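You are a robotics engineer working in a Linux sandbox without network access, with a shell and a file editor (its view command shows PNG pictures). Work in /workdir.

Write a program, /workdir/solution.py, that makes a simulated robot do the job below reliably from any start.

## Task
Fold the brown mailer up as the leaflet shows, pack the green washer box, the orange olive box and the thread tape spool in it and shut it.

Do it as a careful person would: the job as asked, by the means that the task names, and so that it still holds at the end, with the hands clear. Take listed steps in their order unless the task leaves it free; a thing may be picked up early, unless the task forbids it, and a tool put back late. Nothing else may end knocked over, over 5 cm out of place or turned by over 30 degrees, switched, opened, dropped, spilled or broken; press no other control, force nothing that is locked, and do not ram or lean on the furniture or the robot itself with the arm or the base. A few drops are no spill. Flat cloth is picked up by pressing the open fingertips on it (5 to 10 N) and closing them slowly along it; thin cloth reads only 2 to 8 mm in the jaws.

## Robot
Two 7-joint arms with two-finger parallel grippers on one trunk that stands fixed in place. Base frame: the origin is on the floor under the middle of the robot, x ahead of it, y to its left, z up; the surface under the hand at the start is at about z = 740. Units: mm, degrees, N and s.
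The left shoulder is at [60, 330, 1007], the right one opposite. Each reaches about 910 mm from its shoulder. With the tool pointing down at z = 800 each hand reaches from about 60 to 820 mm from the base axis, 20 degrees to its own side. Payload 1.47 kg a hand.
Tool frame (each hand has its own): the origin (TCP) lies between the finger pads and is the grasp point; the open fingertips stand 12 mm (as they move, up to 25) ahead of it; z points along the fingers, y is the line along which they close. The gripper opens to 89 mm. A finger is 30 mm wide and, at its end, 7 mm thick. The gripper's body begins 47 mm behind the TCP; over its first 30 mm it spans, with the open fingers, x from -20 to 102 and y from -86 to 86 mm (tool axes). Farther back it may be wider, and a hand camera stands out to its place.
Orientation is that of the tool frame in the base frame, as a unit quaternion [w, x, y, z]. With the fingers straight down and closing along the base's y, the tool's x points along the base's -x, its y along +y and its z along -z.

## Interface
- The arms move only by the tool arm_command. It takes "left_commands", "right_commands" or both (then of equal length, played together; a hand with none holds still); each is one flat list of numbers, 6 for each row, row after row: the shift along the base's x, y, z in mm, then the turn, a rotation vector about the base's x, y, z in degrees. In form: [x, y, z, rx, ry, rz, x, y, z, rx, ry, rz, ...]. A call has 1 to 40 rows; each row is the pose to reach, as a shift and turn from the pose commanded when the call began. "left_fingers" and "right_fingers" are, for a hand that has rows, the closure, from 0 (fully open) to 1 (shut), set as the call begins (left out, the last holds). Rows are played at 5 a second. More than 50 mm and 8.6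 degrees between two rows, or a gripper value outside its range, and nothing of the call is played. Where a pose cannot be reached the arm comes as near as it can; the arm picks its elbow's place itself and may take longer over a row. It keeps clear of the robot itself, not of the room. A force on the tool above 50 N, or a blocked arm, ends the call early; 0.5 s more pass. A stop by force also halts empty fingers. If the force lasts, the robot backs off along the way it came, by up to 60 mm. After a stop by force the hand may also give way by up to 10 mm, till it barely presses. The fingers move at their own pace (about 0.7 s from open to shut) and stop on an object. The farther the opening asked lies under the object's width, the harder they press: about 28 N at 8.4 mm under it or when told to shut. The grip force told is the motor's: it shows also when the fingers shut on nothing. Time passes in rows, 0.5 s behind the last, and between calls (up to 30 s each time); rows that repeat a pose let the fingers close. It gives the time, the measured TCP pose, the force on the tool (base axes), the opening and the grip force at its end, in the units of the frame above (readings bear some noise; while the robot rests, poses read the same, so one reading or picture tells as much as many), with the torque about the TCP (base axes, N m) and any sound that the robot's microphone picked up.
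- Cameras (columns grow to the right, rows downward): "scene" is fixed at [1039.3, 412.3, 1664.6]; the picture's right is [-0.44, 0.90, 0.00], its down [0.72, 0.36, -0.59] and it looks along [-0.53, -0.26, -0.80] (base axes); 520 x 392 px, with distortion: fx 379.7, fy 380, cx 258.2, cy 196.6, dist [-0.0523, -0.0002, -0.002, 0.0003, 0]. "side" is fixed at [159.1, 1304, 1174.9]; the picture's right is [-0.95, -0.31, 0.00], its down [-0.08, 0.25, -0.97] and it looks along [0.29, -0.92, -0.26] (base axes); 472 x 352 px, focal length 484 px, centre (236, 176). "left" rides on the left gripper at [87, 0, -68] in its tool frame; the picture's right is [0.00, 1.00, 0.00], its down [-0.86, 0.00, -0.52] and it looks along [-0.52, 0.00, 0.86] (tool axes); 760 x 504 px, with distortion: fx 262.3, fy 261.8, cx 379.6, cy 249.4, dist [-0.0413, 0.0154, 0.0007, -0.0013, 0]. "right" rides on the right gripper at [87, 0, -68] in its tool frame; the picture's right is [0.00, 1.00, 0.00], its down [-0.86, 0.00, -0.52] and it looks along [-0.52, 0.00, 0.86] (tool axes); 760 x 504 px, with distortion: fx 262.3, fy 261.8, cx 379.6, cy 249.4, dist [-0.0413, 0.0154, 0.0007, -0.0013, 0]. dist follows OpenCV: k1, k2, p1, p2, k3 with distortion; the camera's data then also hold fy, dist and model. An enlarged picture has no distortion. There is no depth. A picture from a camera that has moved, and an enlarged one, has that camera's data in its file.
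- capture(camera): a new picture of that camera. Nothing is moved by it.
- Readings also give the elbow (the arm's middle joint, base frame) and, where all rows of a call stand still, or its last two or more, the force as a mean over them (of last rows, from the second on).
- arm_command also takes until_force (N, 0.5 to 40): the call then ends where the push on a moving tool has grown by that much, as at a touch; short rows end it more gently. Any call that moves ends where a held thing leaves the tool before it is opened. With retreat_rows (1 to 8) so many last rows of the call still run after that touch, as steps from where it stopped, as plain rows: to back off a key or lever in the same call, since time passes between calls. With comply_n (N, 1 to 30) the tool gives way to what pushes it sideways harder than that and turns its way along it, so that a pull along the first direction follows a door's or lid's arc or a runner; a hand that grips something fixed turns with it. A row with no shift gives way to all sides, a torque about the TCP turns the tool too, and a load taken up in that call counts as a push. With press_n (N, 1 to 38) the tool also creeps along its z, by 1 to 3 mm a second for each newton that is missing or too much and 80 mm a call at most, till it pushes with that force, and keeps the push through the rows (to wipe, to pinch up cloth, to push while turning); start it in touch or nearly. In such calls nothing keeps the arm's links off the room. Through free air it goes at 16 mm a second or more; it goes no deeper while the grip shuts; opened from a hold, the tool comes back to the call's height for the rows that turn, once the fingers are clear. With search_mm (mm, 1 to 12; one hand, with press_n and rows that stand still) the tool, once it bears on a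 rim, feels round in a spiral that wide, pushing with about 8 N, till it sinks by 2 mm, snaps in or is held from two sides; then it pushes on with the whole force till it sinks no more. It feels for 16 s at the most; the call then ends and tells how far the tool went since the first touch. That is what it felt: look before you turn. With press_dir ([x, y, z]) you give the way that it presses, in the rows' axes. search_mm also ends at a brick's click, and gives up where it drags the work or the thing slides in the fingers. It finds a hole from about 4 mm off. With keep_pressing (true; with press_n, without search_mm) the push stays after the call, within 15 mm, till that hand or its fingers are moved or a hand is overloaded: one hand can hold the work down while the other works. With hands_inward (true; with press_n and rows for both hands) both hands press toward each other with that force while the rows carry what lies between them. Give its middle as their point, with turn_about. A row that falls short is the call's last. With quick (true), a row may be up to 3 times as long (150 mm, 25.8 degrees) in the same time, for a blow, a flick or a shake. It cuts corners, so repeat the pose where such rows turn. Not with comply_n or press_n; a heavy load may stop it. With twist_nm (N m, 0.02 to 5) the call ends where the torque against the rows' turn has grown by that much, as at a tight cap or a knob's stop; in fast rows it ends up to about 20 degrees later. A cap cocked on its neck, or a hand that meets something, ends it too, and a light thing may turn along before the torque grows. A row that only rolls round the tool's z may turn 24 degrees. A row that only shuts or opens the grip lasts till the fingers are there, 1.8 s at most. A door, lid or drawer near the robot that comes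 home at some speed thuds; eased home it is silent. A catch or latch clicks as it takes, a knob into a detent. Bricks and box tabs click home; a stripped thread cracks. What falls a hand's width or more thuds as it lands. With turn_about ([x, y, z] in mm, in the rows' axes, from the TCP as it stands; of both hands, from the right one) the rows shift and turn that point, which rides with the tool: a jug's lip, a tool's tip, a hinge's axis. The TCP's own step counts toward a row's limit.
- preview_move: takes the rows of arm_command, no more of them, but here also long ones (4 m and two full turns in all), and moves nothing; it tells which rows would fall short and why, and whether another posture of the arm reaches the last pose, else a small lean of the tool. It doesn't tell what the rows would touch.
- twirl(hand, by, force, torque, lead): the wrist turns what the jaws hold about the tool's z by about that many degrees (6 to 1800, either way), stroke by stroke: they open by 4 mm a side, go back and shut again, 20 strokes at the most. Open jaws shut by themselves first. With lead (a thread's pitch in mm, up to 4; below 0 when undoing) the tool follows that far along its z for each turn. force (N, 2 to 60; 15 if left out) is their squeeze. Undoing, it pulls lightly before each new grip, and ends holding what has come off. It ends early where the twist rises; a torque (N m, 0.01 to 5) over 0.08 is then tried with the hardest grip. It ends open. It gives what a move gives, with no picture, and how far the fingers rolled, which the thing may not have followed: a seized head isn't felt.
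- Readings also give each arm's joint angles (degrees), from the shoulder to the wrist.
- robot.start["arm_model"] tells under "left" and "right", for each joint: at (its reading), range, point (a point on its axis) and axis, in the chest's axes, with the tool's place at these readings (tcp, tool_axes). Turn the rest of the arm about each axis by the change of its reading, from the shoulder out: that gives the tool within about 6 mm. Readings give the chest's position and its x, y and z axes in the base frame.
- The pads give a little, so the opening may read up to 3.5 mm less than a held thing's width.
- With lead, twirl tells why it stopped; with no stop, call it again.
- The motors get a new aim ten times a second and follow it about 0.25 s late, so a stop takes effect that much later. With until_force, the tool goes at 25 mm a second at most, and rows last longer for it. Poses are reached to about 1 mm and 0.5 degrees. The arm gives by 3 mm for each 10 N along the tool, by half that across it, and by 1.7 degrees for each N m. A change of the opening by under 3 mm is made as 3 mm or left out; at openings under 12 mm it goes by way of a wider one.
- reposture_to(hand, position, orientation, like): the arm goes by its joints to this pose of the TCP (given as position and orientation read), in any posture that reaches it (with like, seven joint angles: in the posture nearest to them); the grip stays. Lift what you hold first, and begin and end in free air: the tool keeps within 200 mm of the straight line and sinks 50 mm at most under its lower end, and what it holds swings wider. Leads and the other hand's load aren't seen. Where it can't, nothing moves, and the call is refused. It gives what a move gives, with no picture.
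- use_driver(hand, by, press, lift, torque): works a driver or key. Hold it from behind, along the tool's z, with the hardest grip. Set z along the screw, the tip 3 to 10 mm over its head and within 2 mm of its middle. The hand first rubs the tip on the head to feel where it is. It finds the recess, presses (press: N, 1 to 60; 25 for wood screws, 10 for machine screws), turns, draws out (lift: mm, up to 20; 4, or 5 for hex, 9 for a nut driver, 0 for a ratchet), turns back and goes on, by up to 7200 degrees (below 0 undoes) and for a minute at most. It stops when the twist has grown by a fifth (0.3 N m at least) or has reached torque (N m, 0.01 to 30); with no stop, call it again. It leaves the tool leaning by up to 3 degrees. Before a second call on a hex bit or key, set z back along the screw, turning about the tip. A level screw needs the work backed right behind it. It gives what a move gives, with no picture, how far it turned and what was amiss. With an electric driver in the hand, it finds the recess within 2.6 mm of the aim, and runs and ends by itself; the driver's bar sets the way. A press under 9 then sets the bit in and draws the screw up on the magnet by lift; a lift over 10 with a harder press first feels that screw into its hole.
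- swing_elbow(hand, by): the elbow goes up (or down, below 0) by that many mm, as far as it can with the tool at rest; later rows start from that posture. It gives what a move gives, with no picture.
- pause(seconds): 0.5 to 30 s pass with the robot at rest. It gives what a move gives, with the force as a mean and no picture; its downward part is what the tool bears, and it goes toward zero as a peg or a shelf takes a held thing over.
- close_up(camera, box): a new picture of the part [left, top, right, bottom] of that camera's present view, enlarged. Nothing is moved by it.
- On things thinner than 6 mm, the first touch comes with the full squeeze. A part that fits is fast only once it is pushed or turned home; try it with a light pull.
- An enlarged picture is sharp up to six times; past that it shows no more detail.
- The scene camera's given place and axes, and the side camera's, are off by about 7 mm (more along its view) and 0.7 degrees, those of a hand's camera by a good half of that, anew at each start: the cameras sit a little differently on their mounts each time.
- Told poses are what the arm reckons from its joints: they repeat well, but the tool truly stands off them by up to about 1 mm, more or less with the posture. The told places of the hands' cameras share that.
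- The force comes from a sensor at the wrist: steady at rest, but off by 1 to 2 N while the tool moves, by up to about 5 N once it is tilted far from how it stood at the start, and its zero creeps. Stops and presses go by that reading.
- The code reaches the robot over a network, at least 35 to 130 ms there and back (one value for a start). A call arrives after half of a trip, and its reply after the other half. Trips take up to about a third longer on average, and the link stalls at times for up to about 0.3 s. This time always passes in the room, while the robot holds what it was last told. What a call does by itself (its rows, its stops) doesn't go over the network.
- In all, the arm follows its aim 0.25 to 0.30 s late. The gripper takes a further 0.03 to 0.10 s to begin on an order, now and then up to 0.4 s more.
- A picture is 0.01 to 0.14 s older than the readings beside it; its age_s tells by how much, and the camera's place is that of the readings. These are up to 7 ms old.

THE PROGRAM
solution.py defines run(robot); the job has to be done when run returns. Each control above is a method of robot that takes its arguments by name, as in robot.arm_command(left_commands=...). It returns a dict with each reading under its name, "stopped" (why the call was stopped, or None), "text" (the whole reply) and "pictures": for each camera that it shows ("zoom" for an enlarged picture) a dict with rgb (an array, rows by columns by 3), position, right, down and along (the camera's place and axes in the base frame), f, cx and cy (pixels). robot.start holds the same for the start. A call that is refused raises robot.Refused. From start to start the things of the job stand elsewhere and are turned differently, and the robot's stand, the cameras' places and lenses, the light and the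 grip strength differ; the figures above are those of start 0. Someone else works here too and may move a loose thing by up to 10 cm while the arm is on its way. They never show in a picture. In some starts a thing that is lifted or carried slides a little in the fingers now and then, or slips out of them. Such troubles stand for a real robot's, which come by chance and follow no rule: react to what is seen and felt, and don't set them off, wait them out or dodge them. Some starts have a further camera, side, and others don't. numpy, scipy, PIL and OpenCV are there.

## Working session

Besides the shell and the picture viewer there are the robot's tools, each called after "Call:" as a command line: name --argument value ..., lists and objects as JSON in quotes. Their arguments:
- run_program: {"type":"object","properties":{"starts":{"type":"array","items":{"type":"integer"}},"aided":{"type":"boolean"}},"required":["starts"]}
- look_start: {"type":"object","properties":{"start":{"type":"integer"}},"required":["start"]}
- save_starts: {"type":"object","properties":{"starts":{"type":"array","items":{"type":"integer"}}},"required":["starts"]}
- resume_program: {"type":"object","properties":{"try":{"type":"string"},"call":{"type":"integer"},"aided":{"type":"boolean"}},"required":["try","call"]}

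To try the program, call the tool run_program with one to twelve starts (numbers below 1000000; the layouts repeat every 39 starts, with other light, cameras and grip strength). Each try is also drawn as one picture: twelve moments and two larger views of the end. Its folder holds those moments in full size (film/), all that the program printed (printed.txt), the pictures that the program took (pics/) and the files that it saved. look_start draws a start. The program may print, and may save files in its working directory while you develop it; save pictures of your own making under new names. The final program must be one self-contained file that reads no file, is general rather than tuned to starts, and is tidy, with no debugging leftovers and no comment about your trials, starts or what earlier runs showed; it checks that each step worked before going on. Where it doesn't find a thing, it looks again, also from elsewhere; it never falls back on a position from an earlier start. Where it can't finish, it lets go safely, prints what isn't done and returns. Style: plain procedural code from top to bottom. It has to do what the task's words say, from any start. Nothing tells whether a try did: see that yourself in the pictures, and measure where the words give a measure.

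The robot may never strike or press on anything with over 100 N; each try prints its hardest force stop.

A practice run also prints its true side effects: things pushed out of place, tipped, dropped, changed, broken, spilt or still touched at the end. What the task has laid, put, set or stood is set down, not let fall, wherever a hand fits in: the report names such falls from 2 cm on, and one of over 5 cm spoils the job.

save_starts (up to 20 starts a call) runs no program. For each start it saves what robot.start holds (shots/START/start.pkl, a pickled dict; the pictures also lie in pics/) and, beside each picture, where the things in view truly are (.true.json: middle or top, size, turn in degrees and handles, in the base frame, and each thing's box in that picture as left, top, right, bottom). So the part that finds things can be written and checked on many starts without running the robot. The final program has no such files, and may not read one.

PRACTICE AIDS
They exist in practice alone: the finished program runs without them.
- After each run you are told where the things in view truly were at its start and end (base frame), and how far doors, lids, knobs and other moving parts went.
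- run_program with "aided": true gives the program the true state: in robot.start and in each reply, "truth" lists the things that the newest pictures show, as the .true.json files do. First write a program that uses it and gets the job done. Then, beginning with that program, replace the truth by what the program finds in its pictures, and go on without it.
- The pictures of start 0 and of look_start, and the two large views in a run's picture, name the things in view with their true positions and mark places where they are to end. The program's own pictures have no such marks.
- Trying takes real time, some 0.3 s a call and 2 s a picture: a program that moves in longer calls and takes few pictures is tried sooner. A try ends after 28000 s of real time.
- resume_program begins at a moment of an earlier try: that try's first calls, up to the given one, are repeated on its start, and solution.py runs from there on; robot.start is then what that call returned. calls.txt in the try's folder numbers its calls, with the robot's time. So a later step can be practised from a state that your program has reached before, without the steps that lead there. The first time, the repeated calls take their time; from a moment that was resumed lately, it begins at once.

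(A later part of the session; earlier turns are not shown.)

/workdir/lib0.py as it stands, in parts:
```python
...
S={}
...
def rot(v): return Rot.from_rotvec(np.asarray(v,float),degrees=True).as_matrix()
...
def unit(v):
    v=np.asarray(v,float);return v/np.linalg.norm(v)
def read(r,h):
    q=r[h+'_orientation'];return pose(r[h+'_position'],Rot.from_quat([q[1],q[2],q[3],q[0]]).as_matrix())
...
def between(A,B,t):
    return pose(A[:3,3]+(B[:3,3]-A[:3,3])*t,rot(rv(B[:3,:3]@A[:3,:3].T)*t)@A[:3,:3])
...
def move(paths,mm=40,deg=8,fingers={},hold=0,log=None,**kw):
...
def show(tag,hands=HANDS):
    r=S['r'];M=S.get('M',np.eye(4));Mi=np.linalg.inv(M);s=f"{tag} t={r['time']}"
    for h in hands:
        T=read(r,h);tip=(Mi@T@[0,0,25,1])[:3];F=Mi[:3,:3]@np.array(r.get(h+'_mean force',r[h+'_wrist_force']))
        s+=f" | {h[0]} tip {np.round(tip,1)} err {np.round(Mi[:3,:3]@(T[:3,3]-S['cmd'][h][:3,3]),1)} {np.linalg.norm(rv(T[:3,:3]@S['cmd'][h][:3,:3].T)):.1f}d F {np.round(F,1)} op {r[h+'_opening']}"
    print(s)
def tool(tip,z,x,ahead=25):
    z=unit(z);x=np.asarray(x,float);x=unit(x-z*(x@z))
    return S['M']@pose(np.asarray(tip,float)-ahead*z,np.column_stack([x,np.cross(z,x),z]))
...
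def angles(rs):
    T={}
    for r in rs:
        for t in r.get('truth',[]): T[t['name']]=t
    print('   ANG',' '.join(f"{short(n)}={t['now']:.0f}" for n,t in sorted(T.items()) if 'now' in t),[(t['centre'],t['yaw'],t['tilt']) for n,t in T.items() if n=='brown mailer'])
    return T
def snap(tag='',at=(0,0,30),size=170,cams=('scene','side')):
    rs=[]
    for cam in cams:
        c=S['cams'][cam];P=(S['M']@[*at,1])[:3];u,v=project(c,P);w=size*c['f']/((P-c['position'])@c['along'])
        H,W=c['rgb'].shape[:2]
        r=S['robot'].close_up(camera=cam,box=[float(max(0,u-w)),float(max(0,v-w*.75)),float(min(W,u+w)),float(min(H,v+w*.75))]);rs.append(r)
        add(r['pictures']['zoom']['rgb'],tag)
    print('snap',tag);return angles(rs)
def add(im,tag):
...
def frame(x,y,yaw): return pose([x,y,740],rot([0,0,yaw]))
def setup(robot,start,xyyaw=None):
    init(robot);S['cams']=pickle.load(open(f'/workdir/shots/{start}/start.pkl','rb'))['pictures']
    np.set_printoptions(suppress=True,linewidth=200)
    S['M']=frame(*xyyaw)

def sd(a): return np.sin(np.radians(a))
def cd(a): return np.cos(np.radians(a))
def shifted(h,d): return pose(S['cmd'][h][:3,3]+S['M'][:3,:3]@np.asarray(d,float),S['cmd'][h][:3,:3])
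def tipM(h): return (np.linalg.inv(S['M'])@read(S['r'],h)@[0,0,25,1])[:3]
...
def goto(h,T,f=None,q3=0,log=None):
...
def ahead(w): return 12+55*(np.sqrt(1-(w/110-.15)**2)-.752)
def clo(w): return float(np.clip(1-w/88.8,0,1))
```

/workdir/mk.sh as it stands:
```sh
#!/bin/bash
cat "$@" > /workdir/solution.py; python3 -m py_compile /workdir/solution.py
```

View /workdir/v/t.png

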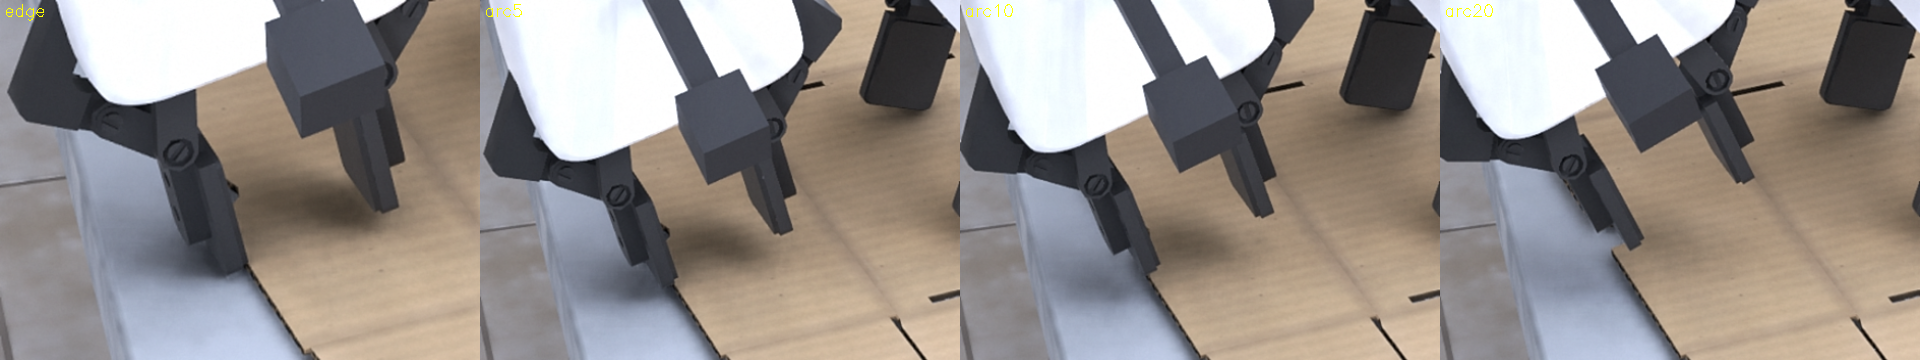

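```bash
cd /workdir; cat >> lib0.py <<'E'
def force(h):
    r=S['r'];return S['M'][:3,:3].T@np.array(r.get(h+'_mean force',r[h+'_wrist_force']))
def still(h,n=2,**kw): return move({h:S['cmd'][h]},hold=n,**kw)
def press(h,N,depth=15,log=True):
    still(h);F0=force(h)
    move({h:shifted(h,[0,0,-depth])},mm=1.5,until_force=3)
    rad=S['cmd'][h][:3,3]-[60,330 if h=='left' else -330,0];rad[2]=0;rad=S['M'][:3,:3].T@unit(rad)
    move({h:shifted(h,N*(-.12*rad+[0,0,-.44]))},mm=4,hold=2)
    for i in range(4):
        e=force(h)-F0-[0,0,N]
        if log: show(' press',[h])
        if np.linalg.norm(e[:2])<1.5 and abs(e[2])<N*.15: break
        move({h:shifted(h,e*[.25,.25,.4]+.12*e[2]*rad)},hold=2)
E
cat > e2.py <<'E'
def run(robot):
    setup(robot,16,(484,11,-81))
    D=[0,0,-1];F=[0,-1,0];X=[1,0,0]
    goto('right',tool([150,-140,150],D,X),f=1)
    zl=[0,-sd(20),-cd(20)]
    goto('left',tool([-150,0,200],D,[0,1,0],12),f=0)
    move({'left':[tool([0,0,100],zl,[0,1,0],12),tool([0,0,14],zl,[0,1,0],12)]})
    press('left',25)
    def E(y,z,f):
        c=np.array([0,cd(f),sd(f)]);return tool(np.array([30,y,z])-c*6,[0,sd(f),-cd(f)],X)
    move({'right':[E(-132,60,0),E(-132,7,0)]})
    move({'right':E(-132,-5,0)},mm=1,until_force=2,log='table')
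    z0=tipM('right')[2]
    for y in(-126,-124.5,-123,-122,-121,-120):
        r=move({'right':E(y,z0+.4,0)},hold=3,log='edge')
        if np.linalg.norm(r['right_mean force'])>4: break
    L=-56.5-y
    def arc(a,r=L,f=None): return E(-56.5-r*cd(a)-1*sd(a),z0+.4+r*sd(a)+1.5*(1-cd(a)),max(0,a-15) if f is None else f)
    def sn(t): snap(t,at=(30,-90,35),size=90,cams=['side'])
    for a0,a1 in((0,5),(5,10),(10,20),(20,30),(30,50)):
        move({'right':[arc(a) for a in np.linspace(a0,a1,4)]},hold=3,log=f'arc{a1}')
        sn(f'arc{a1}')
    move({'right':arc(50,50,50)},mm=5,hold=3,log='in')
    sn('in')
    for a1,back in((50,25),(70,35),(90,50),(105,60)):
        move({'right':[arc(a,50,max(40,100-a)) for a in np.linspace(50,a1,4)]},hold=3,log=f'arc{a1}')
        sn(f'arc{a1}')
        move({'right':[arc(a,50,max(40,100-a)) for a in np.linspace(a1,back,4)]},hold=3,log=f'back{back}')
        sn(f'back{back}')
    robot.pause(seconds=20)
    snap('rel',at=(55,-100,30),size=220,cams=['side'])
    print('\n'*3000)
E
sed -i "s/print('snap',tag);return/return/" lib0.py
./mk.sh lib0.py e2.py
```

```text
(no output)
```

Call:
run_program --starts '[16]' --aided true

```text
start 16: the program ran to its end; ended at 104 s after 50 calls; force stops 0; side effects: spares mailer is still touched; picture: runs/010_start16/film.png
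truly, at the start (base frame, mm): brown mailer middle [484.0, 11.0, 741.0], turned -81.0 degrees; green washer box middle [501.0, 378.0, 748.0], turned 117.0 degrees; brown mailer inside top [488.0, 11.0, 743.0], turned -81.0 degrees; orange olive box middle [654.0, 259.0, 748.0], turned 175.0 degrees; thread tape spool middle [534.0, -312.0, 748.0], turned 70.0 degrees; brown mailer right front ear middle [414.0, -118.0, 741.0], turned to -0.0 degrees (shut 90.0, open 0.0); brown mailer front wall middle [394.0, -4.0, 741.0], turned to 0.0 degrees (shut 90.0, open 0.0); brown mailer right outer wall middle [505.0, -116.0, 741.0], turned to -0.0 degrees (shut 90.0, open 0.0); brown mailer left inner wall middle [451.0, 211.0, 741.0], turned to 0.0 degrees (shut 90.0, open 0.0); brown mailer left wall top middle [457.0, 174.0, 741.0], turned to 0.0 degrees (shut 90.0, open 0.0); brown mailer right wall top middle [511.0, -153.0, 741.0], turned to 0.0 degrees (shut 90.0, open 0.0); brown mailer left outer wall middle [463.0, 137.0, 741.0], turned to -0.0 degrees (shut 90.0, open 0.0); brown mailer left front ear middle [376.0, 109.0, 741.0], turned to -0.0 degrees (shut 90.0, open 0.0); brown mailer right inner wall middle [517.0, -190.0, 741.0], turned to 0.0 degrees (shut 90.0, open 0.0); brown mailer left back ear middle [553.0, 139.0, 741.0], turned to 0.0 degrees (shut 90.0, open 0.0); brown mailer right back ear middle [591.0, -88.0, 741.0], turned to 0.0 degrees (shut 90.0, open 0.0)
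truly, at the end (base frame, mm): brown mailer middle [488.0, 12.0, 741.0], turned -80.0 degrees; green washer box middle [501.0, 378.0, 748.0], turned 117.0 degrees; brown mailer inside top [492.0, 13.0, 743.0], turned -80.0 degrees; orange olive box middle [654.0, 259.0, 748.0], turned 175.0 degrees; thread tape spool middle [534.0, -312.0, 748.0], turned 70.0 degrees; brown mailer front wall middle [399.0, -4.0, 741.0], turned to 0.0 degrees (shut 90.0, open 0.0); brown mailer back wall middle [578.0, 28.0, 741.0], turned to 0.0 degrees (shut 90.0, open 0.0); brown mailer right front ear middle [420.0, -117.0, 742.0], turned to 0.0 degrees (shut 90.0, open 0.0); brown mailer left outer wall middle [465.0, 138.0, 741.0], turned to 0.0 degrees (shut 90.0, open 0.0); brown mailer right outer wall middle [511.0, -114.0, 741.0], turned to 0.0 degrees (shut 90.0, open 0.0); brown mailer left back ear middle [556.0, 141.0, 742.0], turned to 0.0 degrees (shut 90.0, open 0.0); brown mailer left front ear middle [379.0, 109.0, 742.0], turned to 0.0 degrees (shut 90.0, open 0.0); brown mailer right back ear middle [597.0, -85.0, 742.0], turned to 0.0 degrees (shut 90.0, open 0.0); brown mailer left wall top middle [458.0, 175.0, 741.0], turned to -0.0 degrees (shut 90.0, open 0.0); brown mailer right wall top middle [518.0, -151.0, 741.0], turned to -0.0 degrees (shut 90.0, open 0.0); brown mailer lid middle [666.0, 44.0, 741.0], turned to -0.0 degrees (shut 90.0, open 0.0)
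truly, parts that move: brown mailer right front ear turns from 90 (shut) to 0 (open) degrees: -0 at the start, -0 to -0 on the way, 0 at the end; brown mailer front wall turns from 90 (shut) to 0 (open) degrees: 0 at the start, 0 to 0 on the way, 0 at the end; brown mailer right outer wall turns from 90 (shut) to 0 (open) degrees: -0 at the start, -0 to -0 on the way, 0 at the end; brown mailer left inner wall turns from 90 (shut) to 0 (open) degrees: 0 at the start, 0 to 0 on the way, 0 at the end; brown mailer left wall top turns from 90 (shut) to 0 (open) degrees: 0 at the start, 0 to 0 on the way, -0 at the end; brown mailer right wall top turns from 90 (shut) to 0 (open) degrees: 0 at the start, 0 to 0 on the way, -0 at the end; brown mailer left outer wall turns from 90 (shut) to 0 (open) degrees: -0 at the start, -0 to -0 on the way, 0 at the end; brown mailer left front ear turns from 90 (shut) to 0 (open) degrees: -0 at the start, -0 to -0 on the way, 0 at the end
```

```bash
cd /workdir; grep -v '^$' runs/010_start16/printed.txt | head -20 | cut -c1-160; python3 -c "
from PIL import Image
Image.open('runs/010_start16/sheet.png').crop((0,0,1920,360)).save('v/t.png')"
```

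```text
 press t=19.6 | l tip [ 0.6 -4.5 -4.3] err [ 2.4  2.  10.5] 0.7d F [-2.3 -3.2 17.4] op 89.2
 press t=20.8 | l tip [ 0.6 -4.5 -4.4] err [ 3.7  3.4 13.5] 0.8d F [-2.7 -3.2 22.2] op 89.2
 press t=22.1 | l tip [ 0.6 -4.4 -4.6] err [ 4.5  4.5 14.6] 1.0d F [-1.6 -1.9 23. ] op 89.2
 press t=23.3 | l tip [ 0.5 -4.4 -4.6] err [ 4.9  5.1 15.4] 1.2d F [-0.3 -1.7 24. ] op 89.2
table t=28.9 | r tip [  29.9 -138.7   -0.6] err [0. 0. 0.] 0.0d F [-0.  -0.2  0.4] op 0.0
edge t=30.4 | r tip [  29.6 -131.5   -0.6] err [-0.3  0.5 -0.4] 0.2d F [ 0.1 -0.6  0.4] op 0.0
edge t=31.8 | r tip [  29.8 -130.8   -0.5] err [-0.1 -0.2 -0.3] 0.4d F [ 0.4 -1.5  0.4] op 0.0
edge t=33.2 | r tip [  30.5 -129.    -0.7] err [ 0.6  0.1 -0.5] 0.4d F [ 0.7 -2.5  0.8] op 0.0
edge t=34.7 | r tip [  30.3 -128.5   -0.7] err [ 0.4 -0.3 -0.5] 0.4d F [ 0.9 -3.1  0.8] op 0.0
edge t=36.1 | r tip [  29.8 -126.9   -0.4] err [-0.2  0.3 -0.2] 0.4d F [ 0.5 -2.7  0.8] op 0.0
edge t=37.6 | r tip [  29.8 -126.7   -0.3] err [-0.1 -0.5 -0.1] 0.4d F [ 0.5 -3.2  1.1] op 0.0
arc5 t=39.7 | r tip [  29.6 -125.2    4.4] err [-0.3  0.8 -0.9] 0.2d F [ 0.2 -0.2  0.1] op 0.0
   ANG bawa=0 frwa=0 Lbaea=0 Lfrea=0 Louwa=0 Lwato=-0 li=0 Rbaea=0 Rfrea=0 Rouwa=0 Rwato=-0 [([488.0, 12.0, 741.0], -80.0, 0)]
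arc10 t=42.0 | r tip [  29.7 -124.4   11.1] err [-0.2  0.9  0.3] 0.2d F [ 0.2  0.1 -0.1] op 0.0
   ANG bawa=0 frwa=0 Lbaea=0 Lfrea=0 Louwa=0 Lwato=-0 li=0 Rbaea=0 Rfrea=0 Rouwa=0 Rwato=-0 [([488.0, 12.0, 741.0], -80.0, 0)]
arc20 t=44.3 | r tip [  29.6 -122.3   20.8] err [-0.4  0.2 -0.3] 0.1d F [ 0.1 -0.2  0.3] op 0.0
   ANG bawa=0 frwa=0 Lbaea=0 Lfrea=0 Louwa=0 Lwato=-0 li=0 Rbaea=0 Rfrea=0 Rouwa=0 Rwato=-0 [([488.0, 12.0, 741.0], -80.0, 0)]
arc30 t=46.8 | r tip [  30.2 -117.6   30.1] err [ 0.3  0.2 -0.1] 0.2d F [-0.2 -0.2  0.4] op 0.0
   ANG bawa=0 frwa=0 Lbaea=0 Lfrea=0 Louwa=0 Lwato=-0 li=0 Rbaea=0 Rfrea=0 Rouwa=0 Rwato=-0 [([488.0, 12.0, 741.0], -80.0, 0)]
arc50 t=50.9 | r tip [  30.5 -102.9   45.4] err [ 0.6  0.2 -0.1] 0.3d F [-0.2 -0.2  0.7] op 0.0
```

```bash
cd /workdir; cat > e3.py <<'E'
def where():
    r=S['robot'].close_up(camera='side',box=[100,100,300,250])
    for t in r['truth']:
        if t['name']=='brown mailer': print('   at',t['centre'],t['yaw'],t['tilt'])
def run(robot):
    setup(robot,16,(484,11,-81))
    D=[0,0,-1];F=[0,-1,0];X=[1,0,0]
    goto('right',tool([150,-140,150],D,X),f=1)
    goto('left',tool([-150,0,200],D,[0,1,0],12),f=0)
    move({'right':[tool([30,-140,60],D,X),tool([30,-140,7],D,X)]})
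    move({'right':tool([30,-140,-5],D,X)},mm=1,until_force=2,log='table')
    z0=tipM('right')[2]
    y=-134
    for f,x,N,zl in((0,0,25,D),(1,30,25,D),(1,30,8,D)):
        a=ahead(88.8*(1-f))
        move({'left':[tool([x,30,100],zl,[0,1,0],a),tool([x,30,100],zl,[0,1,0],a),tool([x,30,14],zl,[0,1,0],a)]},fingers={'left':f},mm=20)
        press('left',N,log=False);show('held');where()
        for k in range(5):
            y+=2
            move({'left':S['cmd']['left'],'right':tool([30,y,z0+.6],D,X)},hold=2);show('push')
        where()
        S['r']=robot.pause(seconds=5);show('wait');where()
        y-=2;move({'right':tool([30,y-3,z0+.6],D,X)},hold=2)
        move({'left':tool([x,30,30],zl,[0,1,0],a)});where()
    print('\n'*3000)
E
./mk.sh lib0.py e3.py
```

```text
(no output)
```

Call:
run_program --starts '[16]' --aided true

```text
start 16: the program ran to its end; ended at 97 s after 63 calls; force stops 0; side effects: none; picture: runs/011_start16/film.png
truly, at the start (base frame, mm): brown mailer middle [484.0, 11.0, 741.0], turned -81.0 degrees; green washer box middle [501.0, 378.0, 748.0], turned 117.0 degrees; brown mailer inside top [488.0, 11.0, 743.0], turned -81.0 degrees; orange olive box middle [654.0, 259.0, 748.0], turned 175.0 degrees; thread tape spool middle [534.0, -312.0, 748.0], turned 70.0 degrees; brown mailer right front ear middle [414.0, -118.0, 741.0], turned to -0.0 degrees (shut 90.0, open 0.0); brown mailer front wall middle [394.0, -4.0, 741.0], turned to 0.0 degrees (shut 90.0, open 0.0); brown mailer right outer wall middle [505.0, -116.0, 741.0], turned to -0.0 degrees (shut 90.0, open 0.0); brown mailer left inner wall middle [451.0, 211.0, 741.0], turned to 0.0 degrees (shut 90.0, open 0.0); brown mailer left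 wall top middle [457.0, 174.0, 741.0], turned to 0.0 degrees (shut 90.0, open 0.0); brown mailer right wall top middle [511.0, -153.0, 741.0], turned to 0.0 degrees (shut 90.0, open 0.0); brown mailer left outer wall middle [463.0, 137.0, 741.0], turned to -0.0 degrees (shut 90.0, open 0.0); brown mailer left front ear middle [376.0, 109.0, 741.0], turned to -0.0 degrees (shut 90.0, open 0.0); brown mailer right inner wall middle [517.0, -190.0, 741.0], turned to 0.0 degrees (shut 90.0, open 0.0); brown mailer left back ear middle [553.0, 139.0, 741.0], turned to 0.0 degrees (shut 90.0, open 0.0); brown mailer right back ear middle [591.0, -88.0, 741.0], turned to 0.0 degrees (shut 90.0, open 0.0)
truly, at the end (base frame, mm): brown mailer middle [483.0, 11.0, 742.0], turned -81.0 degrees; green washer box middle [501.0, 378.0, 748.0], turned 117.0 degrees; brown mailer inside top [487.0, 12.0, 743.0], turned -81.0 degrees; orange olive box middle [654.0, 259.0, 748.0], turned 175.0 degrees; thread tape spool middle [534.0, -312.0, 748.0], turned 70.0 degrees; brown mailer front wall middle [393.0, -3.0, 742.0], turned to 0.0 degrees (shut 90.0, open 0.0); brown mailer back wall middle [573.0, 26.0, 741.0], turned to 0.0 degrees (shut 90.0, open 0.0); brown mailer right front ear middle [413.0, -117.0, 742.0], turned to 0.0 degrees (shut 90.0, open 0.0); brown mailer right outer wall middle [504.0, -115.0, 742.0], turned to 0.0 degrees (shut 90.0, open 0.0); brown mailer right back ear middle [590.0, -88.0, 742.0], turned to 0.0 degrees (shut 90.0, open 0.0); brown mailer left front ear middle [376.0, 110.0, 742.0], turned to 0.0 degrees (shut 90.0, open 0.0); brown mailer right wall top middle [510.0, -152.0, 742.0], turned to -0.0 degrees (shut 90.0, open 0.0);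 brown mailer lid middle [661.0, 41.0, 742.0], turned to 0.0 degrees (shut 90.0, open 0.0); brown mailer left back ear middle [552.0, 140.0, 742.0], turned to 0.0 degrees (shut 90.0, open 0.0); brown mailer left outer wall middle [462.0, 138.0, 742.0], turned to 0.0 degrees (shut 90.0, open 0.0); brown mailer right lid wing middle [678.0, -65.0, 742.0], turned to 0.0 degrees (shut 90.0, open 0.0)
truly, parts that move: brown mailer right front ear turns from 90 (shut) to 0 (open) degrees: -0 at the start, -0 to -0 on the way, 0 at the end; brown mailer front wall turns from 90 (shut) to 0 (open) degrees: 0 at the start, 0 to 0 on the way, 0 at the end; brown mailer right outer wall turns from 90 (shut) to 0 (open) degrees: -0 at the start, -0 to -0 on the way, 0 at the end; brown mailer left inner wall turns from 90 (shut) to 0 (open) degrees: 0 at the start, 0 to 0 on the way, 0 at the end; brown mailer left wall top turns from 90 (shut) to 0 (open) degrees: 0 at the start, 0 to 0 on the way, -0 at the end; brown mailer right wall top turns from 90 (shut) to 0 (open) degrees: 0 at the start, 0 to 0 on the way, -0 at the end; brown mailer left outer wall turns from 90 (shut) to 0 (open) degrees: -0 at the start, -0 to -0 on the way, 0 at the end; brown mailer left front ear turns from 90 (shut) to 0 (open) degrees: -0 at the start, -0 to -0 on the way, 0 at the end
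```

```bash
cd /workdir; cat > last.sh <<'E'
#!/bin/bash
d=$(ls -d /workdir/runs/* | tail -1); echo $d; grep -v '^$' $d/printed.txt | cut -c1-${W:-230}; [ -f $d/sheet.png ] && cp $d/sheet.png /workdir/v/sheet.png; true
E
chmod +x last.sh; ./last.sh
```

```text
/workdir/runs/011_start16
table t=16.6 | r tip [  29.7 -140.    -0.7] err [0. 0. 0.] 0.0d F [0.  0.1 0.5] op 0.0
held t=31.0 | l tip [ -0.1  30.3 -10.1] err [ 4.7  5.1 15.8] 0.7d F [-0.1  0.3 23.4] op 89.2 | r tip [  29.6 -140.2   -0.5] err [-0.  -0.3  0.2] 0.2d F [ 0.  -0.   0.2] op 0.0
   at [484.0, 10.0, 741.0] -81.0 0
push t=32.4 | l tip [ -0.2  30.4 -10.1] err [ 4.6  5.1 15.8] 0.7d F [-0.3  0.6 23.2] op 89.2 | r tip [  30.  -132.4   -0.4] err [ 0.2 -0.4 -0.3] 0.3d F [-0.  -0.2  0.3] op 0.0
push t=33.6 | l tip [ -0.2  30.4 -10.1] err [ 4.6  5.1 15.8] 0.7d F [-0.2  0.7 23.1] op 89.2 | r tip [  29.6 -130.7    1.2] err [-0.4 -0.6  1.3] 0.1d F [ 0.6 -1.8  3.4] op 0.0
push t=34.9 | l tip [ -0.2  30.4 -10.1] err [ 4.6  5.1 15.8] 0.7d F [-0.2  0.7 23.1] op 89.2 | r tip [  29.5 -128.1    1.9] err [-0.5 -0.1  2. ] 0.2d F [-0.1 -2.3  4. ] op 0.0
push t=36.1 | l tip [ -0.2  30.4 -10.1] err [ 4.6  5.1 15.8] 0.7d F [-0.2  0.8 23.1] op 89.2 | r tip [  29.4 -126.6    2.2] err [-0.5 -0.6  2.3] 0.2d F [-0.  -2.7  4.9] op 0.0
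push t=37.4 | l tip [ -0.2  30.4 -10.1] err [ 4.6  5.1 15.8] 0.7d F [-0.2  0.7 23.1] op 89.2 | r tip [  29.6 -124.5    2.2] err [-0.3 -0.5  2.3] 0.2d F [-0.1 -2.3  4.1] op 0.0
   at [484.0, 10.0, 741.0] -81.0 0
wait t=43.1 | l tip [ -0.3  30.4 -10.1] err [ 4.5  5.1 15.8] 0.7d F [-0.3  0.7 23.1] op 89.2 | r tip [  29.6 -124.5    2.2] err [-0.3 -0.5  2.3] 0.2d F [-0.1 -2.3  4.1] op 0.0
   at [484.0, 10.0, 741.0] -81.0 0
   at [484.0, 10.0, 742.0] -81.0 0
held t=58.8 | l tip [30.1 29.9  2.3] err [ 6.   5.6 17.2] 1.2d F [-0.2 -0.9 23.3] op 0.0 | r tip [  29.4 -127.5    2.3] err [-0.5  1.4  2.4] 0.3d F [ 0.1 -0.3  0.7] op 0.0
   at [484.0, 10.0, 741.0] -81.0 0
push t=60.1 | l tip [30.1 29.9  2.3] err [ 6.   5.6 17.2] 1.2d F [-0.2 -0.9 23.3] op 0.0 | r tip [  29.7 -122.6    2.6] err [-0.2  1.3  2.7] 0.3d F [-0.1  0.   0.3] op 0.0
push t=61.4 | l tip [30.1 29.9  2.3] err [ 6.   5.6 17.2] 1.2d F [-0.1 -0.9 23.3] op 0.0 | r tip [  29.4 -120.9    2.5] err [-0.5  1.1  2.6] 0.3d F [ 0.1 -0.1  0.5] op 0.0
push t=62.6 | l tip [30.1 29.9  2.3] err [ 6.   5.6 17.2] 1.2d F [-0.1 -0.9 23.3] op 0.0 | r tip [  29.6 -118.5    2.3] err [-0.3  1.5  2.4] 0.3d F [-0.  -0.2  0.4] op 0.0
push t=63.9 | l tip [30.1 29.9  2.3] err [ 6.   5.6 17.2] 1.2d F [-0.1 -0.9 23.3] op 0.0 | r tip [  29.4 -116.7    2.5] err [-0.5  1.2  2.6] 0.3d F [ 0.1 -0.3  0.3] op 0.0
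push t=65.1 | l tip [30.1 29.9  2.3] err [ 6.   5.6 17.2] 1.2d F [-0.1 -0.9 23.3] op 0.0 | r tip [  29.8 -114.1    2.3] err [-0.2  1.8  2.4] 0.1d F [ 0.3 -0.4  0.9] op 0.0
   at [484.0, 10.0, 741.0] -81.0 0
wait t=70.8 | l tip [30.1 29.9  2.3] err [ 6.   5.6 17.2] 1.2d F [-0.2 -0.9 23.3] op 0.0 | r tip [  29.8 -114.2    2.3] err [-0.2  1.7  2.4] 0.1d F [0.2 0.1 1.4] op 0.0
   at [484.0, 10.0, 741.0] -81.0 0
   at [483.0, 12.0, 742.0] -81.0 0
held t=82.7 | l tip [29.8 30.5  2.5] err [0.8 0.8 4.9] 0.2d F [-1.4 -1.   7.9] op 0.0 | r tip [  29.5 -119.5    2.5] err [-0.4  1.5  2.6] 0.2d F [ 0.1 -0.2  0.4] op 0.0
   at [483.0, 11.0, 741.0] -81.0 0
push t=84.0 | l tip [29.8 30.5  2.5] err [0.8 0.8 4.9] 0.2d F [-1.4 -1.1  8. ] op 0.0 | r tip [  29.5 -114.     2.7] err [-0.4  2.   2.8] 0.3d F [ 0.1 -0.2  0.3] op 0.0
push t=85.3 | l tip [29.8 30.5  2.5] err [0.8 0.8 4.9] 0.2d F [-1.4 -1.   8. ] op 0.0 | r tip [  29.1 -112.3    2.5] err [-0.8  1.7  2.6] 0.3d F [ 0.2 -0.2  0.4] op 0.0
push t=86.6 | l tip [29.8 30.5  2.5] err [0.8 0.8 4.9] 0.2d F [-1.4 -1.   8. ] op 0.0 | r tip [  30.  -110.5    2.5] err [0.1 1.5 2.6] 0.2d F [ 0.1 -0.2  0.2] op 0.0
push t=87.8 | l tip [29.8 30.5  2.5] err [0.8 0.8 4.9] 0.2d F [-1.4 -1.   8. ] op 0.0 | r tip [  29.5 -108.5    2.6] err [-0.4  1.5  2.7] 0.2d F [-0.  -0.1  0.4] op 0.0
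push t=89.3 | l tip [29.8 30.5  2.5] err [0.8 0.8 4.9] 0.2d F [-1.4 -1.   8. ] op 0.0 | r tip [  29.2 -106.4    2.6] err [-0.7  1.6  2.7] 0.2d F [ 0.1 -0.1  0.4] op 0.0
   at [483.0, 11.0, 741.0] -81.0 0
wait t=95.0 | l tip [29.8 30.5  2.5] err [0.8 0.8 4.9] 0.2d F [-1.3 -1.   7.9] op 0.0 | r tip [  29.2 -106.4    2.7] err [-0.7  1.6  2.8] 0.3d F [ 0.2 -0.2  0.4] op 0.0
   at [483.0, 11.0, 741.0] -81.0 0
   at [483.0, 11.0, 742.0] -81.0 0
```

```bash
cd /workdir
cat > e2.py <<'E'
def run(robot):
    setup(robot,16,(484,11,-81))
    D=[0,0,-1];F=[0,-1,0];X=[1,0,0];w=60
    def E(y,z,f,p=25):
        R=rot([f,0,0])@rot([0,p,0]);zt=R@D;xt=R@X;c=R@[0,1,0]
        return tool(np.array([45,y,z])+c*w/2-15*xt,zt,xt,ahead(w))
    goto('right',E(-140,150,4),f=clo(w))
    zl=[0,-sd(20),-cd(20)]
    goto('left',tool([-150,0,200],D,[0,1,0],12),f=0)
    move({'right':[E(-195,60,-4),E(-132,60,4),E(-132,7,4)][1:]})
    move({'right':E(-132,-5,4)},mm=1,until_force=2,log='table')
    z0=(np.linalg.inv(S['M'])@S['cmd']['right'])[2,3]-(np.linalg.inv(S['M'])@E(-132,0,4))[2,3];print('z0',z0)
    move({'left':[tool([0,5,100],zl,[0,1,0],12),tool([0,5,14],zl,[0,1,0],12)]})
    press('left',25,log=False);show('held')
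    for y in(-126,-124.5,-123,-122,-121):
        r=move({'right':E(y,z0+.2,4)},hold=3);show('edge')
        if np.linalg.norm(r['right_mean force'])>4: break
    def sn(t): snap(t,at=(30,-90,35),size=90,cams=['side'])
    sn('edge')
    L=-56.5-y
    def arc(a,r=L,f=None,p=25): return E(-56.5-r*cd(a)-1*sd(a),z0+.2+r*sd(a)+1.5*(1-cd(a)),min(4+a*.8,90-a) if f is None else f,p)
    for a0,a1 in((0,5),(5,10),(10,20),(20,30),(30,50)):
        move({'right':[arc(a) for a in np.linspace(a0,a1,4)]},hold=3,log=f'arc{a1}')
        sn(f'arc{a1}')
    move({'right':arc(50,50,45)},mm=5,hold=3,log='in')
    sn('in')
    for a1,back in((50,25),(70,35),(90,50),(105,60)):
        move({'right':[arc(a,50,max(40,95-a)) for a in np.linspace(50,a1,4)]},hold=3,log=f'arc{a1}')
        sn(f'arc{a1}')
        move({'right':[arc(a,50,max(40,95-a)) for a in np.linspace(a1,back,4)]},hold=3,log=f'back{back}')
        sn(f'back{back}')
    robot.pause(seconds=20)
    snap('rel',at=(55,-100,30),size=220,cams=['side'])
    print('\n'*3000)
E
python3 - <<'E'
s=open('lib0.py').read()
s=s.replace("""for n,t in sorted(T.items()) if 'now' in t)""","""for n,t in sorted(T.items()) if abs(t.get('now',0))>=.5)""")
open('lib0.py','w').write(s)
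E
./mk.sh lib0.py e2.py
```

```text
(no output)
```

Call:
run_program --starts '[16]' --aided true

```text
start 16: the program ran to its end; ended at 101 s after 49 calls; force stops 0; side effects: spares mailer is still touched; picture: runs/012_start16/film.png
truly, at the start (base frame, mm): brown mailer middle [484.0, 11.0, 741.0], turned -81.0 degrees; green washer box middle [501.0, 378.0, 748.0], turned 117.0 degrees; brown mailer inside top [488.0, 11.0, 743.0], turned -81.0 degrees; orange olive box middle [654.0, 259.0, 748.0], turned 175.0 degrees; thread tape spool middle [534.0, -312.0, 748.0], turned 70.0 degrees; brown mailer right front ear middle [414.0, -118.0, 741.0], turned to -0.0 degrees (shut 90.0, open 0.0); brown mailer front wall middle [394.0, -4.0, 741.0], turned to 0.0 degrees (shut 90.0, open 0.0); brown mailer right outer wall middle [505.0, -116.0, 741.0], turned to -0.0 degrees (shut 90.0, open 0.0); brown mailer left inner wall middle [451.0, 211.0, 741.0], turned to 0.0 degrees (shut 90.0, open 0.0); brown mailer left wall top middle [457.0, 174.0, 741.0], turned to 0.0 degrees (shut 90.0, open 0.0); brown mailer right wall top middle [511.0, -153.0, 741.0], turned to 0.0 degrees (shut 90.0, open 0.0); brown mailer left outer wall middle [463.0, 137.0, 741.0], turned to -0.0 degrees (shut 90.0, open 0.0); brown mailer left front ear middle [376.0, 109.0, 741.0], turned to -0.0 degrees (shut 90.0, open 0.0); brown mailer right inner wall middle [517.0, -190.0, 741.0], turned to 0.0 degrees (shut 90.0, open 0.0); brown mailer left back ear middle [553.0, 139.0, 741.0], turned to 0.0 degrees (shut 90.0, open 0.0); brown mailer right back ear middle [591.0, -88.0, 741.0], turned to 0.0 degrees (shut 90.0, open 0.0)
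truly, at the end (base frame, mm): brown mailer middle [484.0, 10.0, 741.0], turned -81.0 degrees; green washer box middle [501.0, 378.0, 748.0], turned 117.0 degrees; brown mailer inside top [488.0, 11.0, 743.0], turned -81.0 degrees; orange olive box middle [654.0, 259.0, 748.0], turned 175.0 degrees; thread tape spool middle [534.0, -312.0, 748.0], turned 70.0 degrees; brown mailer back wall middle [574.0, 25.0, 741.0], turned to 0.0 degrees (shut 90.0, open 0.0); brown mailer front wall middle [395.0, -4.0, 742.0], turned to 0.4 degrees (shut 90.0, open 0.0); brown mailer right front ear middle [415.0, -118.0, 742.0], turned to -0.0 degrees (shut 90.0, open 0.0); brown mailer left outer wall middle [463.0, 137.0, 742.0], turned to 0.0 degrees (shut 90.0, open 0.0); brown mailer right outer wall middle [505.0, -116.0, 741.0], turned to 0.0 degrees (shut 90.0, open 0.0); brown mailer left back ear middle [553.0, 139.0, 742.0], turned to 0.0 degrees (shut 90.0, open 0.0); brown mailer right back ear middle [591.0, -88.0, 742.0], turned to 0.0 degrees (shut 90.0, open 0.0); brown mailer left front ear middle [377.0, 109.0, 742.0], turned to -0.0 degrees (shut 90.0, open 0.0); brown mailer left wall top middle [457.0, 174.0, 742.0], turned to -0.0 degrees (shut 90.0, open 0.0); brown mailer right wall top middle [511.0, -153.0, 742.0], turned to -0.0 degrees (shut 90.0, open 0.0); brown mailer lid middle [662.0, 40.0, 742.0], turned to -0.0 degrees (shut 90.0, open 0.0)
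truly, parts that move: brown mailer right front ear turns from 90 (shut) to 0 (open) degrees: -0 at the start, -0 to -0 on the way, -0 at the end; brown mailer front wall turns from 90 (shut) to 0 (open) degrees: 0 at the start, 0 to 3.5 on the way, 0.4 at the end; brown mailer right outer wall turns from 90 (shut) to 0 (open) degrees: -0 at the start, -0 to -0 on the way, 0 at the end; brown mailer left inner wall turns from 90 (shut) to 0 (open) degrees: 0 at the start, 0 to 0 on the way, 0 at the end; brown mailer left wall top turns from 90 (shut) to 0 (open) degrees: 0 at the start, 0 to 0 on the way, -0 at the end; brown mailer right wall top turns from 90 (shut) to 0 (open) degrees: 0 at the start, 0 to 0 on the way, -0 at the end; brown mailer left outer wall turns from 90 (shut) to 0 (open) degrees: -0 at the start, -0 to -0 on the way, 0 at the end; brown mailer left front ear turns from 90 (shut) to 0 (open) degrees: -0 at the start, -0 to -0 on the way, -0 at the end
```

```bash
cd /workdir; ./last.sh
```

```text
/workdir/runs/012_start16
table t=15.8 | r tip [  29.7 -102.     5. ] err [0. 0. 0.] 0.0d F [-0.1  0.1  1. ] op 60.0
z0 0.0556954674178769
held t=26.4 | l tip [ 0.   1.3 -4.8] err [ 5.   5.1 15.2] 1.3d F [ 0.1 -0.6 22.9] op 89.2 | r tip [  29.6 -102.3    5.2] err [-0.1 -0.3  0.2] 0.1d F [0.4 0.2 0.3] op 60.0
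edge t=27.9 | l tip [ 0.   1.3 -4.8] err [ 5.   5.1 15.2] 1.3d F [ 0.1 -0.6 22.9] op 89.2 | r tip [ 29.6 -96.5   5.3] err [-0.2 -0.2  0.1] 0.1d F [-0.   0.1  0.2] op 60.0
edge t=29.3 | l tip [-0.1  1.4 -4.8] err [ 4.9  5.1 15.2] 1.3d F [ 0.  -0.6 22.8] op 89.2 | r tip [ 29.3 -95.2   5.8] err [-0.5 -0.4  0.6] 0.2d F [-0.  -0.3  0.2] op 60.0
edge t=30.8 | l tip [-0.1  1.4 -4.8] err [ 4.9  5.1 15.2] 1.3d F [ 0.1 -0.5 22.7] op 89.2 | r tip [ 29.4 -94.9   5.6] err [-0.4 -1.5  0.4] 0.3d F [-0.9 -3.   0.7] op 60.4
edge t=32.2 | l tip [-0.1  1.4 -4.8] err [ 4.9  5.1 15.2] 1.3d F [ 0.1 -0.5 22.7] op 89.2 | r tip [ 29.3 -94.8   5.5] err [-0.5 -2.4  0.3] 0.4d F [-0.8 -3.6  1.3] op 60.8
edge t=33.7 | l tip [-0.1  1.4 -4.9] err [ 4.9  5.1 15.1] 1.3d F [ 0.1 -0.4 22.7] op 89.2 | r tip [ 29.2 -94.5   5.3] err [-0.6 -2.9  0.1] 0.6d F [-0.1 -5.2  2.4] op 61.2
   ANG  [([484.0, 11.0, 741.0], -81.0, 0)]
arc5 t=35.9 | r tip [ 29.4 -94.7  11.5] err [-0.4 -3.  -1.3] 0.5d F [-0.3 -4.7 -0.4] op 60.8
   ANG frwa=4 [([484.0, 11.0, 741.0], -81.0, 0)]
arc10 t=38.3 | r tip [ 30.  -92.2  20.6] err [ 0.2 -0.7  0.1] 0.2d F [0.  0.1 0.2] op 60.0
   ANG frwa=0 [([484.0, 10.0, 741.0], -81.0, 0)]
arc20 t=40.9 | r tip [ 29.7 -90.9  35.4] err [-0.1 -0.5  0.1] 0.3d F [ 0.  -0.1  0.2] op 60.0
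   ANG frwa=0 [([484.0, 10.0, 741.0], -81.0, 0)]
arc30 t=43.5 | r tip [ 30.  -88.1  49.7] err [ 0.2 -0.4  0.4] 0.1d F [-0.1  0.   0.2] op 60.0
   ANG frwa=0 [([484.0, 10.0, 741.0], -81.0, 0)]
arc50 t=46.2 | r tip [ 29.7 -77.6  71.8] err [-0.2 -0.1  0.2] 0.2d F [-0.   0.2  0.5] op 60.0
   ANG frwa=0 [([484.0, 10.0, 741.0], -81.0, 0)]
in t=48.8 | r tip [ 29.7 -71.   62.4] err [-0.2 -0.8  0.2] 0.3d F [-0.   0.3  0.6] op 60.0
   ANG frwa=0 [([484.0, 10.0, 741.0], -81.0, 0)]
arc50 t=51.8 | r tip [ 29.6 -70.9  62.5] err [-0.3 -0.7  0.3] 0.3d F [0.  0.2 0.6] op 60.0
   ANG frwa=0 [([484.0, 10.0, 741.0], -81.0, 0)]
   !! ["right hand out of reach, approached as far as the arm can: row 5 (row 5: the arm would meet the robot's body; short by 4.0 mm and 3.0 degrees)"]
back25 t=56.3 | r tip [ 30.2 -84.8  56.9] err [0. 0. 0.] 0.0d F [ 0.3 -0.1  0.8] op 60.0
   ANG frwa=0 [([484.0, 10.0, 741.0], -81.0, 0)]
arc70 t=59.7 | r tip [ 29.6 -53.1  70.4] err [-0.1  0.2  0.6] 0.3d F [-0.2 -0.   0.5] op 60.0
   ANG  [([484.0, 10.0, 741.0], -81.0, 0)]
back35 t=63.6 | r tip [ 29.5 -84.   57.7] err [-0.3  1.7  1.5] 1.0d F [-0.   0.1  0.6] op 60.0
   ANG  [([484.0, 10.0, 741.0], -81.0, 0)]
arc90 t=67.2 | r tip [ 29.7 -35.   74. ] err [-0.1  1.6  1. ] 1.0d F [-0.1  0.1  0.4] op 60.0
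   ANG  [([484.0, 10.0, 741.0], -81.0, 0)]
back50 t=70.8 | r tip [ 30.3 -68.9  63.1] err [0.3 1.5 1.2] 1.1d F [-0.  -0.   0.6] op 60.0
   ANG  [([484.0, 10.0, 741.0], -81.0, 0)]
arc105 t=74.2 | r tip [ 30.2 -22.4  72.8] err [0.4 1.2 1.1] 0.9d F [-0.   0.1  0.4] op 60.0
   ANG  [([484.0, 10.0, 741.0], -81.0, 0)]
back60 t=78.0 | r tip [ 29.8 -60.1  66.8] err [0.  1.4 1.3] 0.9d F [ 0.1 -0.   0.7] op 60.0
   ANG  [([484.0, 10.0, 741.0], -81.0, 0)]
   ANG  [([484.0, 10.0, 741.0], -81.0, 0)]
```

```bash
cd /workdir
cat >> lib0.py <<'E'
def drag(h,M2,n=10):
    M1=S['M'];C=S['cmd'][h];L=np.linalg.inv(M1)@C
    move({h:[between(M1,M2,t)@L for t in np.arange(1,n+1)/n]},mm=12,deg=4,hold=1);S['M']=M2
def truepose(T):
    m=T['brown mailer'];c=np.array(m['centre'][:2]);a=m['yaw']
    for n,s in(('right',1),('left',-1)):
        t=T.get(f'brown mailer {n} outer wall')
        if t: d=s*(np.array(t['pivot'][:2])-c);a=(a+np.degrees(np.arctan2(d[1],d[0])))/2
    return frame(*c,a)
E
cat > e2.py <<'E'
def run(robot):
    setup(robot,16,(484,11,-81))
    D=[0,0,-1];F=[0,-1,0];X=[1,0,0];w=60
    goto('left',tool([-150,0,200],D,[0,1,0],12),f=0)
    goto('right',tool([150,-40,150],D,X),f=clo(w))
    move({'left':[tool([0,20,100],D,[0,1,0],12),tool([0,20,12],D,[0,1,0],12)]})
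    press('left',8,log=False);show('held',['left'])
    drag('left',frame(400,0,-90));show('dragged',['left'])
    move({'left':shifted('left',[0,0,30])})
    S['M']=truepose(snap('dragged',size=260,cams=['side']))
    def E(y,z,f):
        R=rot([f,0,0]);zt=R@D;c=R@[0,1,0]
        return tool(np.array([35,y,z])+c*w/2,zt,X,ahead(w)-15)
    zl=[0,-sd(20),-cd(20)]
    move({'left':[tool([0,5,40],zl,[0,1,0],12),tool([0,5,14],zl,[0,1,0],12)]})
    press('left',25,log=False);show('held',['left'])
    def sn(t): snap(t,at=(30,-90,35),size=100,cams=['side'])
    def arc(a,r=68.8,f=30): return E(-56.5-r*cd(a)-1.5*sd(a),1.2+r*sd(a)-1.5*cd(a),f)
    move({'right':[E(-140,60,30),E(-132,0,30),arc(0,68)]},hold=2,log='edge');sn('edge')
    for a0,a1 in((0,5),(5,10),(10,20),(20,30),(30,45)):
        move({'right':[arc(a,68) for a in np.linspace(a0,a1,4)]},hold=3,log=f'arc{a1}')
        sn(f'arc{a1}')
    a0=45
    def arc2(a): return arc(a,68,min(30,90-a) if a<80 else 10)
    for a1,back in((45,5),(60,20),(75,30),(90,40),(100,50)):
        move({'right':[arc2(a) for a in np.linspace(a0,a1,6)]},hold=3,log=f'arc{a1}')
        sn(f'arc{a1}')
        move({'right':[arc2(a) for a in np.linspace(a1,back,6)]},hold=3,log=f'back{back}');a0=back
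        sn(f'back{back}')
    robot.pause(seconds=20)
    snap('rel',at=(55,-100,30),size=220,cams=['side'])
    print('\n'*3000)
E
./mk.sh lib0.py e2.py
```

```text
(no output)
```

Call:
run_program --starts '[16]' --aided true

```text
start 16: the program ran to its end; ended at 113 s after 54 calls; force stops 0; side effects: spares mailer is still touched; picture: runs/013_start16/film.png
truly, at the start (base frame, mm): brown mailer middle [484.0, 11.0, 741.0], turned -81.0 degrees; green washer box middle [501.0, 378.0, 748.0], turned 117.0 degrees; brown mailer inside top [488.0, 11.0, 743.0], turned -81.0 degrees; orange olive box middle [654.0, 259.0, 748.0], turned 175.0 degrees; thread tape spool middle [534.0, -312.0, 748.0], turned 70.0 degrees; brown mailer right front ear middle [414.0, -118.0, 741.0], turned to -0.0 degrees (shut 90.0, open 0.0); brown mailer front wall middle [394.0, -4.0, 741.0], turned to 0.0 degrees (shut 90.0, open 0.0); brown mailer right outer wall middle [505.0, -116.0, 741.0], turned to -0.0 degrees (shut 90.0, open 0.0); brown mailer left inner wall middle [451.0, 211.0, 741.0], turned to 0.0 degrees (shut 90.0, open 0.0); brown mailer left wall top middle [457.0, 174.0, 741.0], turned to 0.0 degrees (shut 90.0, open 0.0); brown mailer right wall top middle [511.0, -153.0, 741.0], turned to 0.0 degrees (shut 90.0, open 0.0); brown mailer left outer wall middle [463.0, 137.0, 741.0], turned to -0.0 degrees (shut 90.0, open 0.0); brown mailer left front ear middle [376.0, 109.0, 741.0], turned to -0.0 degrees (shut 90.0, open 0.0); brown mailer right inner wall middle [517.0, -190.0, 741.0], turned to 0.0 degrees (shut 90.0, open 0.0); brown mailer left back ear middle [553.0, 139.0, 741.0], turned to 0.0 degrees (shut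 90.0, open 0.0); brown mailer right back ear middle [591.0, -88.0, 741.0], turned to 0.0 degrees (shut 90.0, open 0.0)
truly, at the end (base frame, mm): brown mailer middle [430.0, 1.0, 741.0], turned -82.0 degrees; green washer box middle [501.0, 378.0, 748.0], turned 117.0 degrees; brown mailer inside top [434.0, 2.0, 743.0], turned -82.0 degrees; orange olive box middle [654.0, 259.0, 748.0], turned 175.0 degrees; thread tape spool middle [534.0, -312.0, 748.0], turned 70.0 degrees; brown mailer front wall middle [353.0, -9.0, 768.0], turned to 51.0 degrees (shut 90.0, open 0.0); brown mailer back wall middle [520.0, 14.0, 742.0], turned to 0.0 degrees (shut 90.0, open 0.0); brown mailer right front ear middle [369.0, -123.0, 767.0], turned to 0.0 degrees (shut 90.0, open 0.0); brown mailer left outer wall middle [413.0, 128.0, 742.0], turned to 0.1 degrees (shut 90.0, open 0.0); brown mailer right outer wall middle [447.0, -125.0, 742.0], turned to 0.5 degrees (shut 90.0, open 0.0); brown mailer left back ear middle [503.0, 128.0, 742.0], turned to 0.3 degrees (shut 90.0, open 0.0); brown mailer left front ear middle [338.0, 105.0, 767.0], turned to 0.1 degrees (shut 90.0, open 0.0); brown mailer right back ear middle [534.0, -100.0, 742.0], turned to 0.3 degrees (shut 90.0, open 0.0); brown mailer left wall top middle [408.0, 166.0, 742.0], turned to -0.0 degrees (shut 90.0, open 0.0); brown mailer right wall top middle [453.0, -163.0, 742.0], turned to -0.0 degrees (shut 90.0, open 0.0); brown mailer lid middle [609.0, 26.0, 742.0], turned to -0.0 degrees (shut 90.0, open 0.0)
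truly, parts that move: brown mailer right front ear turns from 90 (shut) to 0 (open) degrees: -0 at the start, -0 to -0 on the way, 0 at the end; brown mailer front wall turns from 90 (shut) to 0 (open) degrees: 0 at the start, 0 to 92.4 on the way, 51 at the end; brown mailer right outer wall turns from 90 (shut) to 0 (open) degrees: -0 at the start, -0 to 0.6 on the way, 0.5 at the end; brown mailer left inner wall turns from 90 (shut) to 0 (open) degrees: 0 at the start, 0 to 0 on the way, 0 at the end; brown mailer left wall top turns from 90 (shut) to 0 (open) degrees: 0 at the start, 0 to 0 on the way, -0 at the end; brown mailer right wall top turns from 90 (shut) to 0 (open) degrees: 0 at the start, 0 to 0 on the way, -0 at the end; brown mailer left outer wall turns from 90 (shut) to 0 (open) degrees: -0 at the start, -0 to 0.1 on the way, 0.1 at the end; brown mailer left front ear turns from 90 (shut) to 0 (open) degrees: -0 at the start, -0 to 0.1 on the way, 0.1 at the end
```

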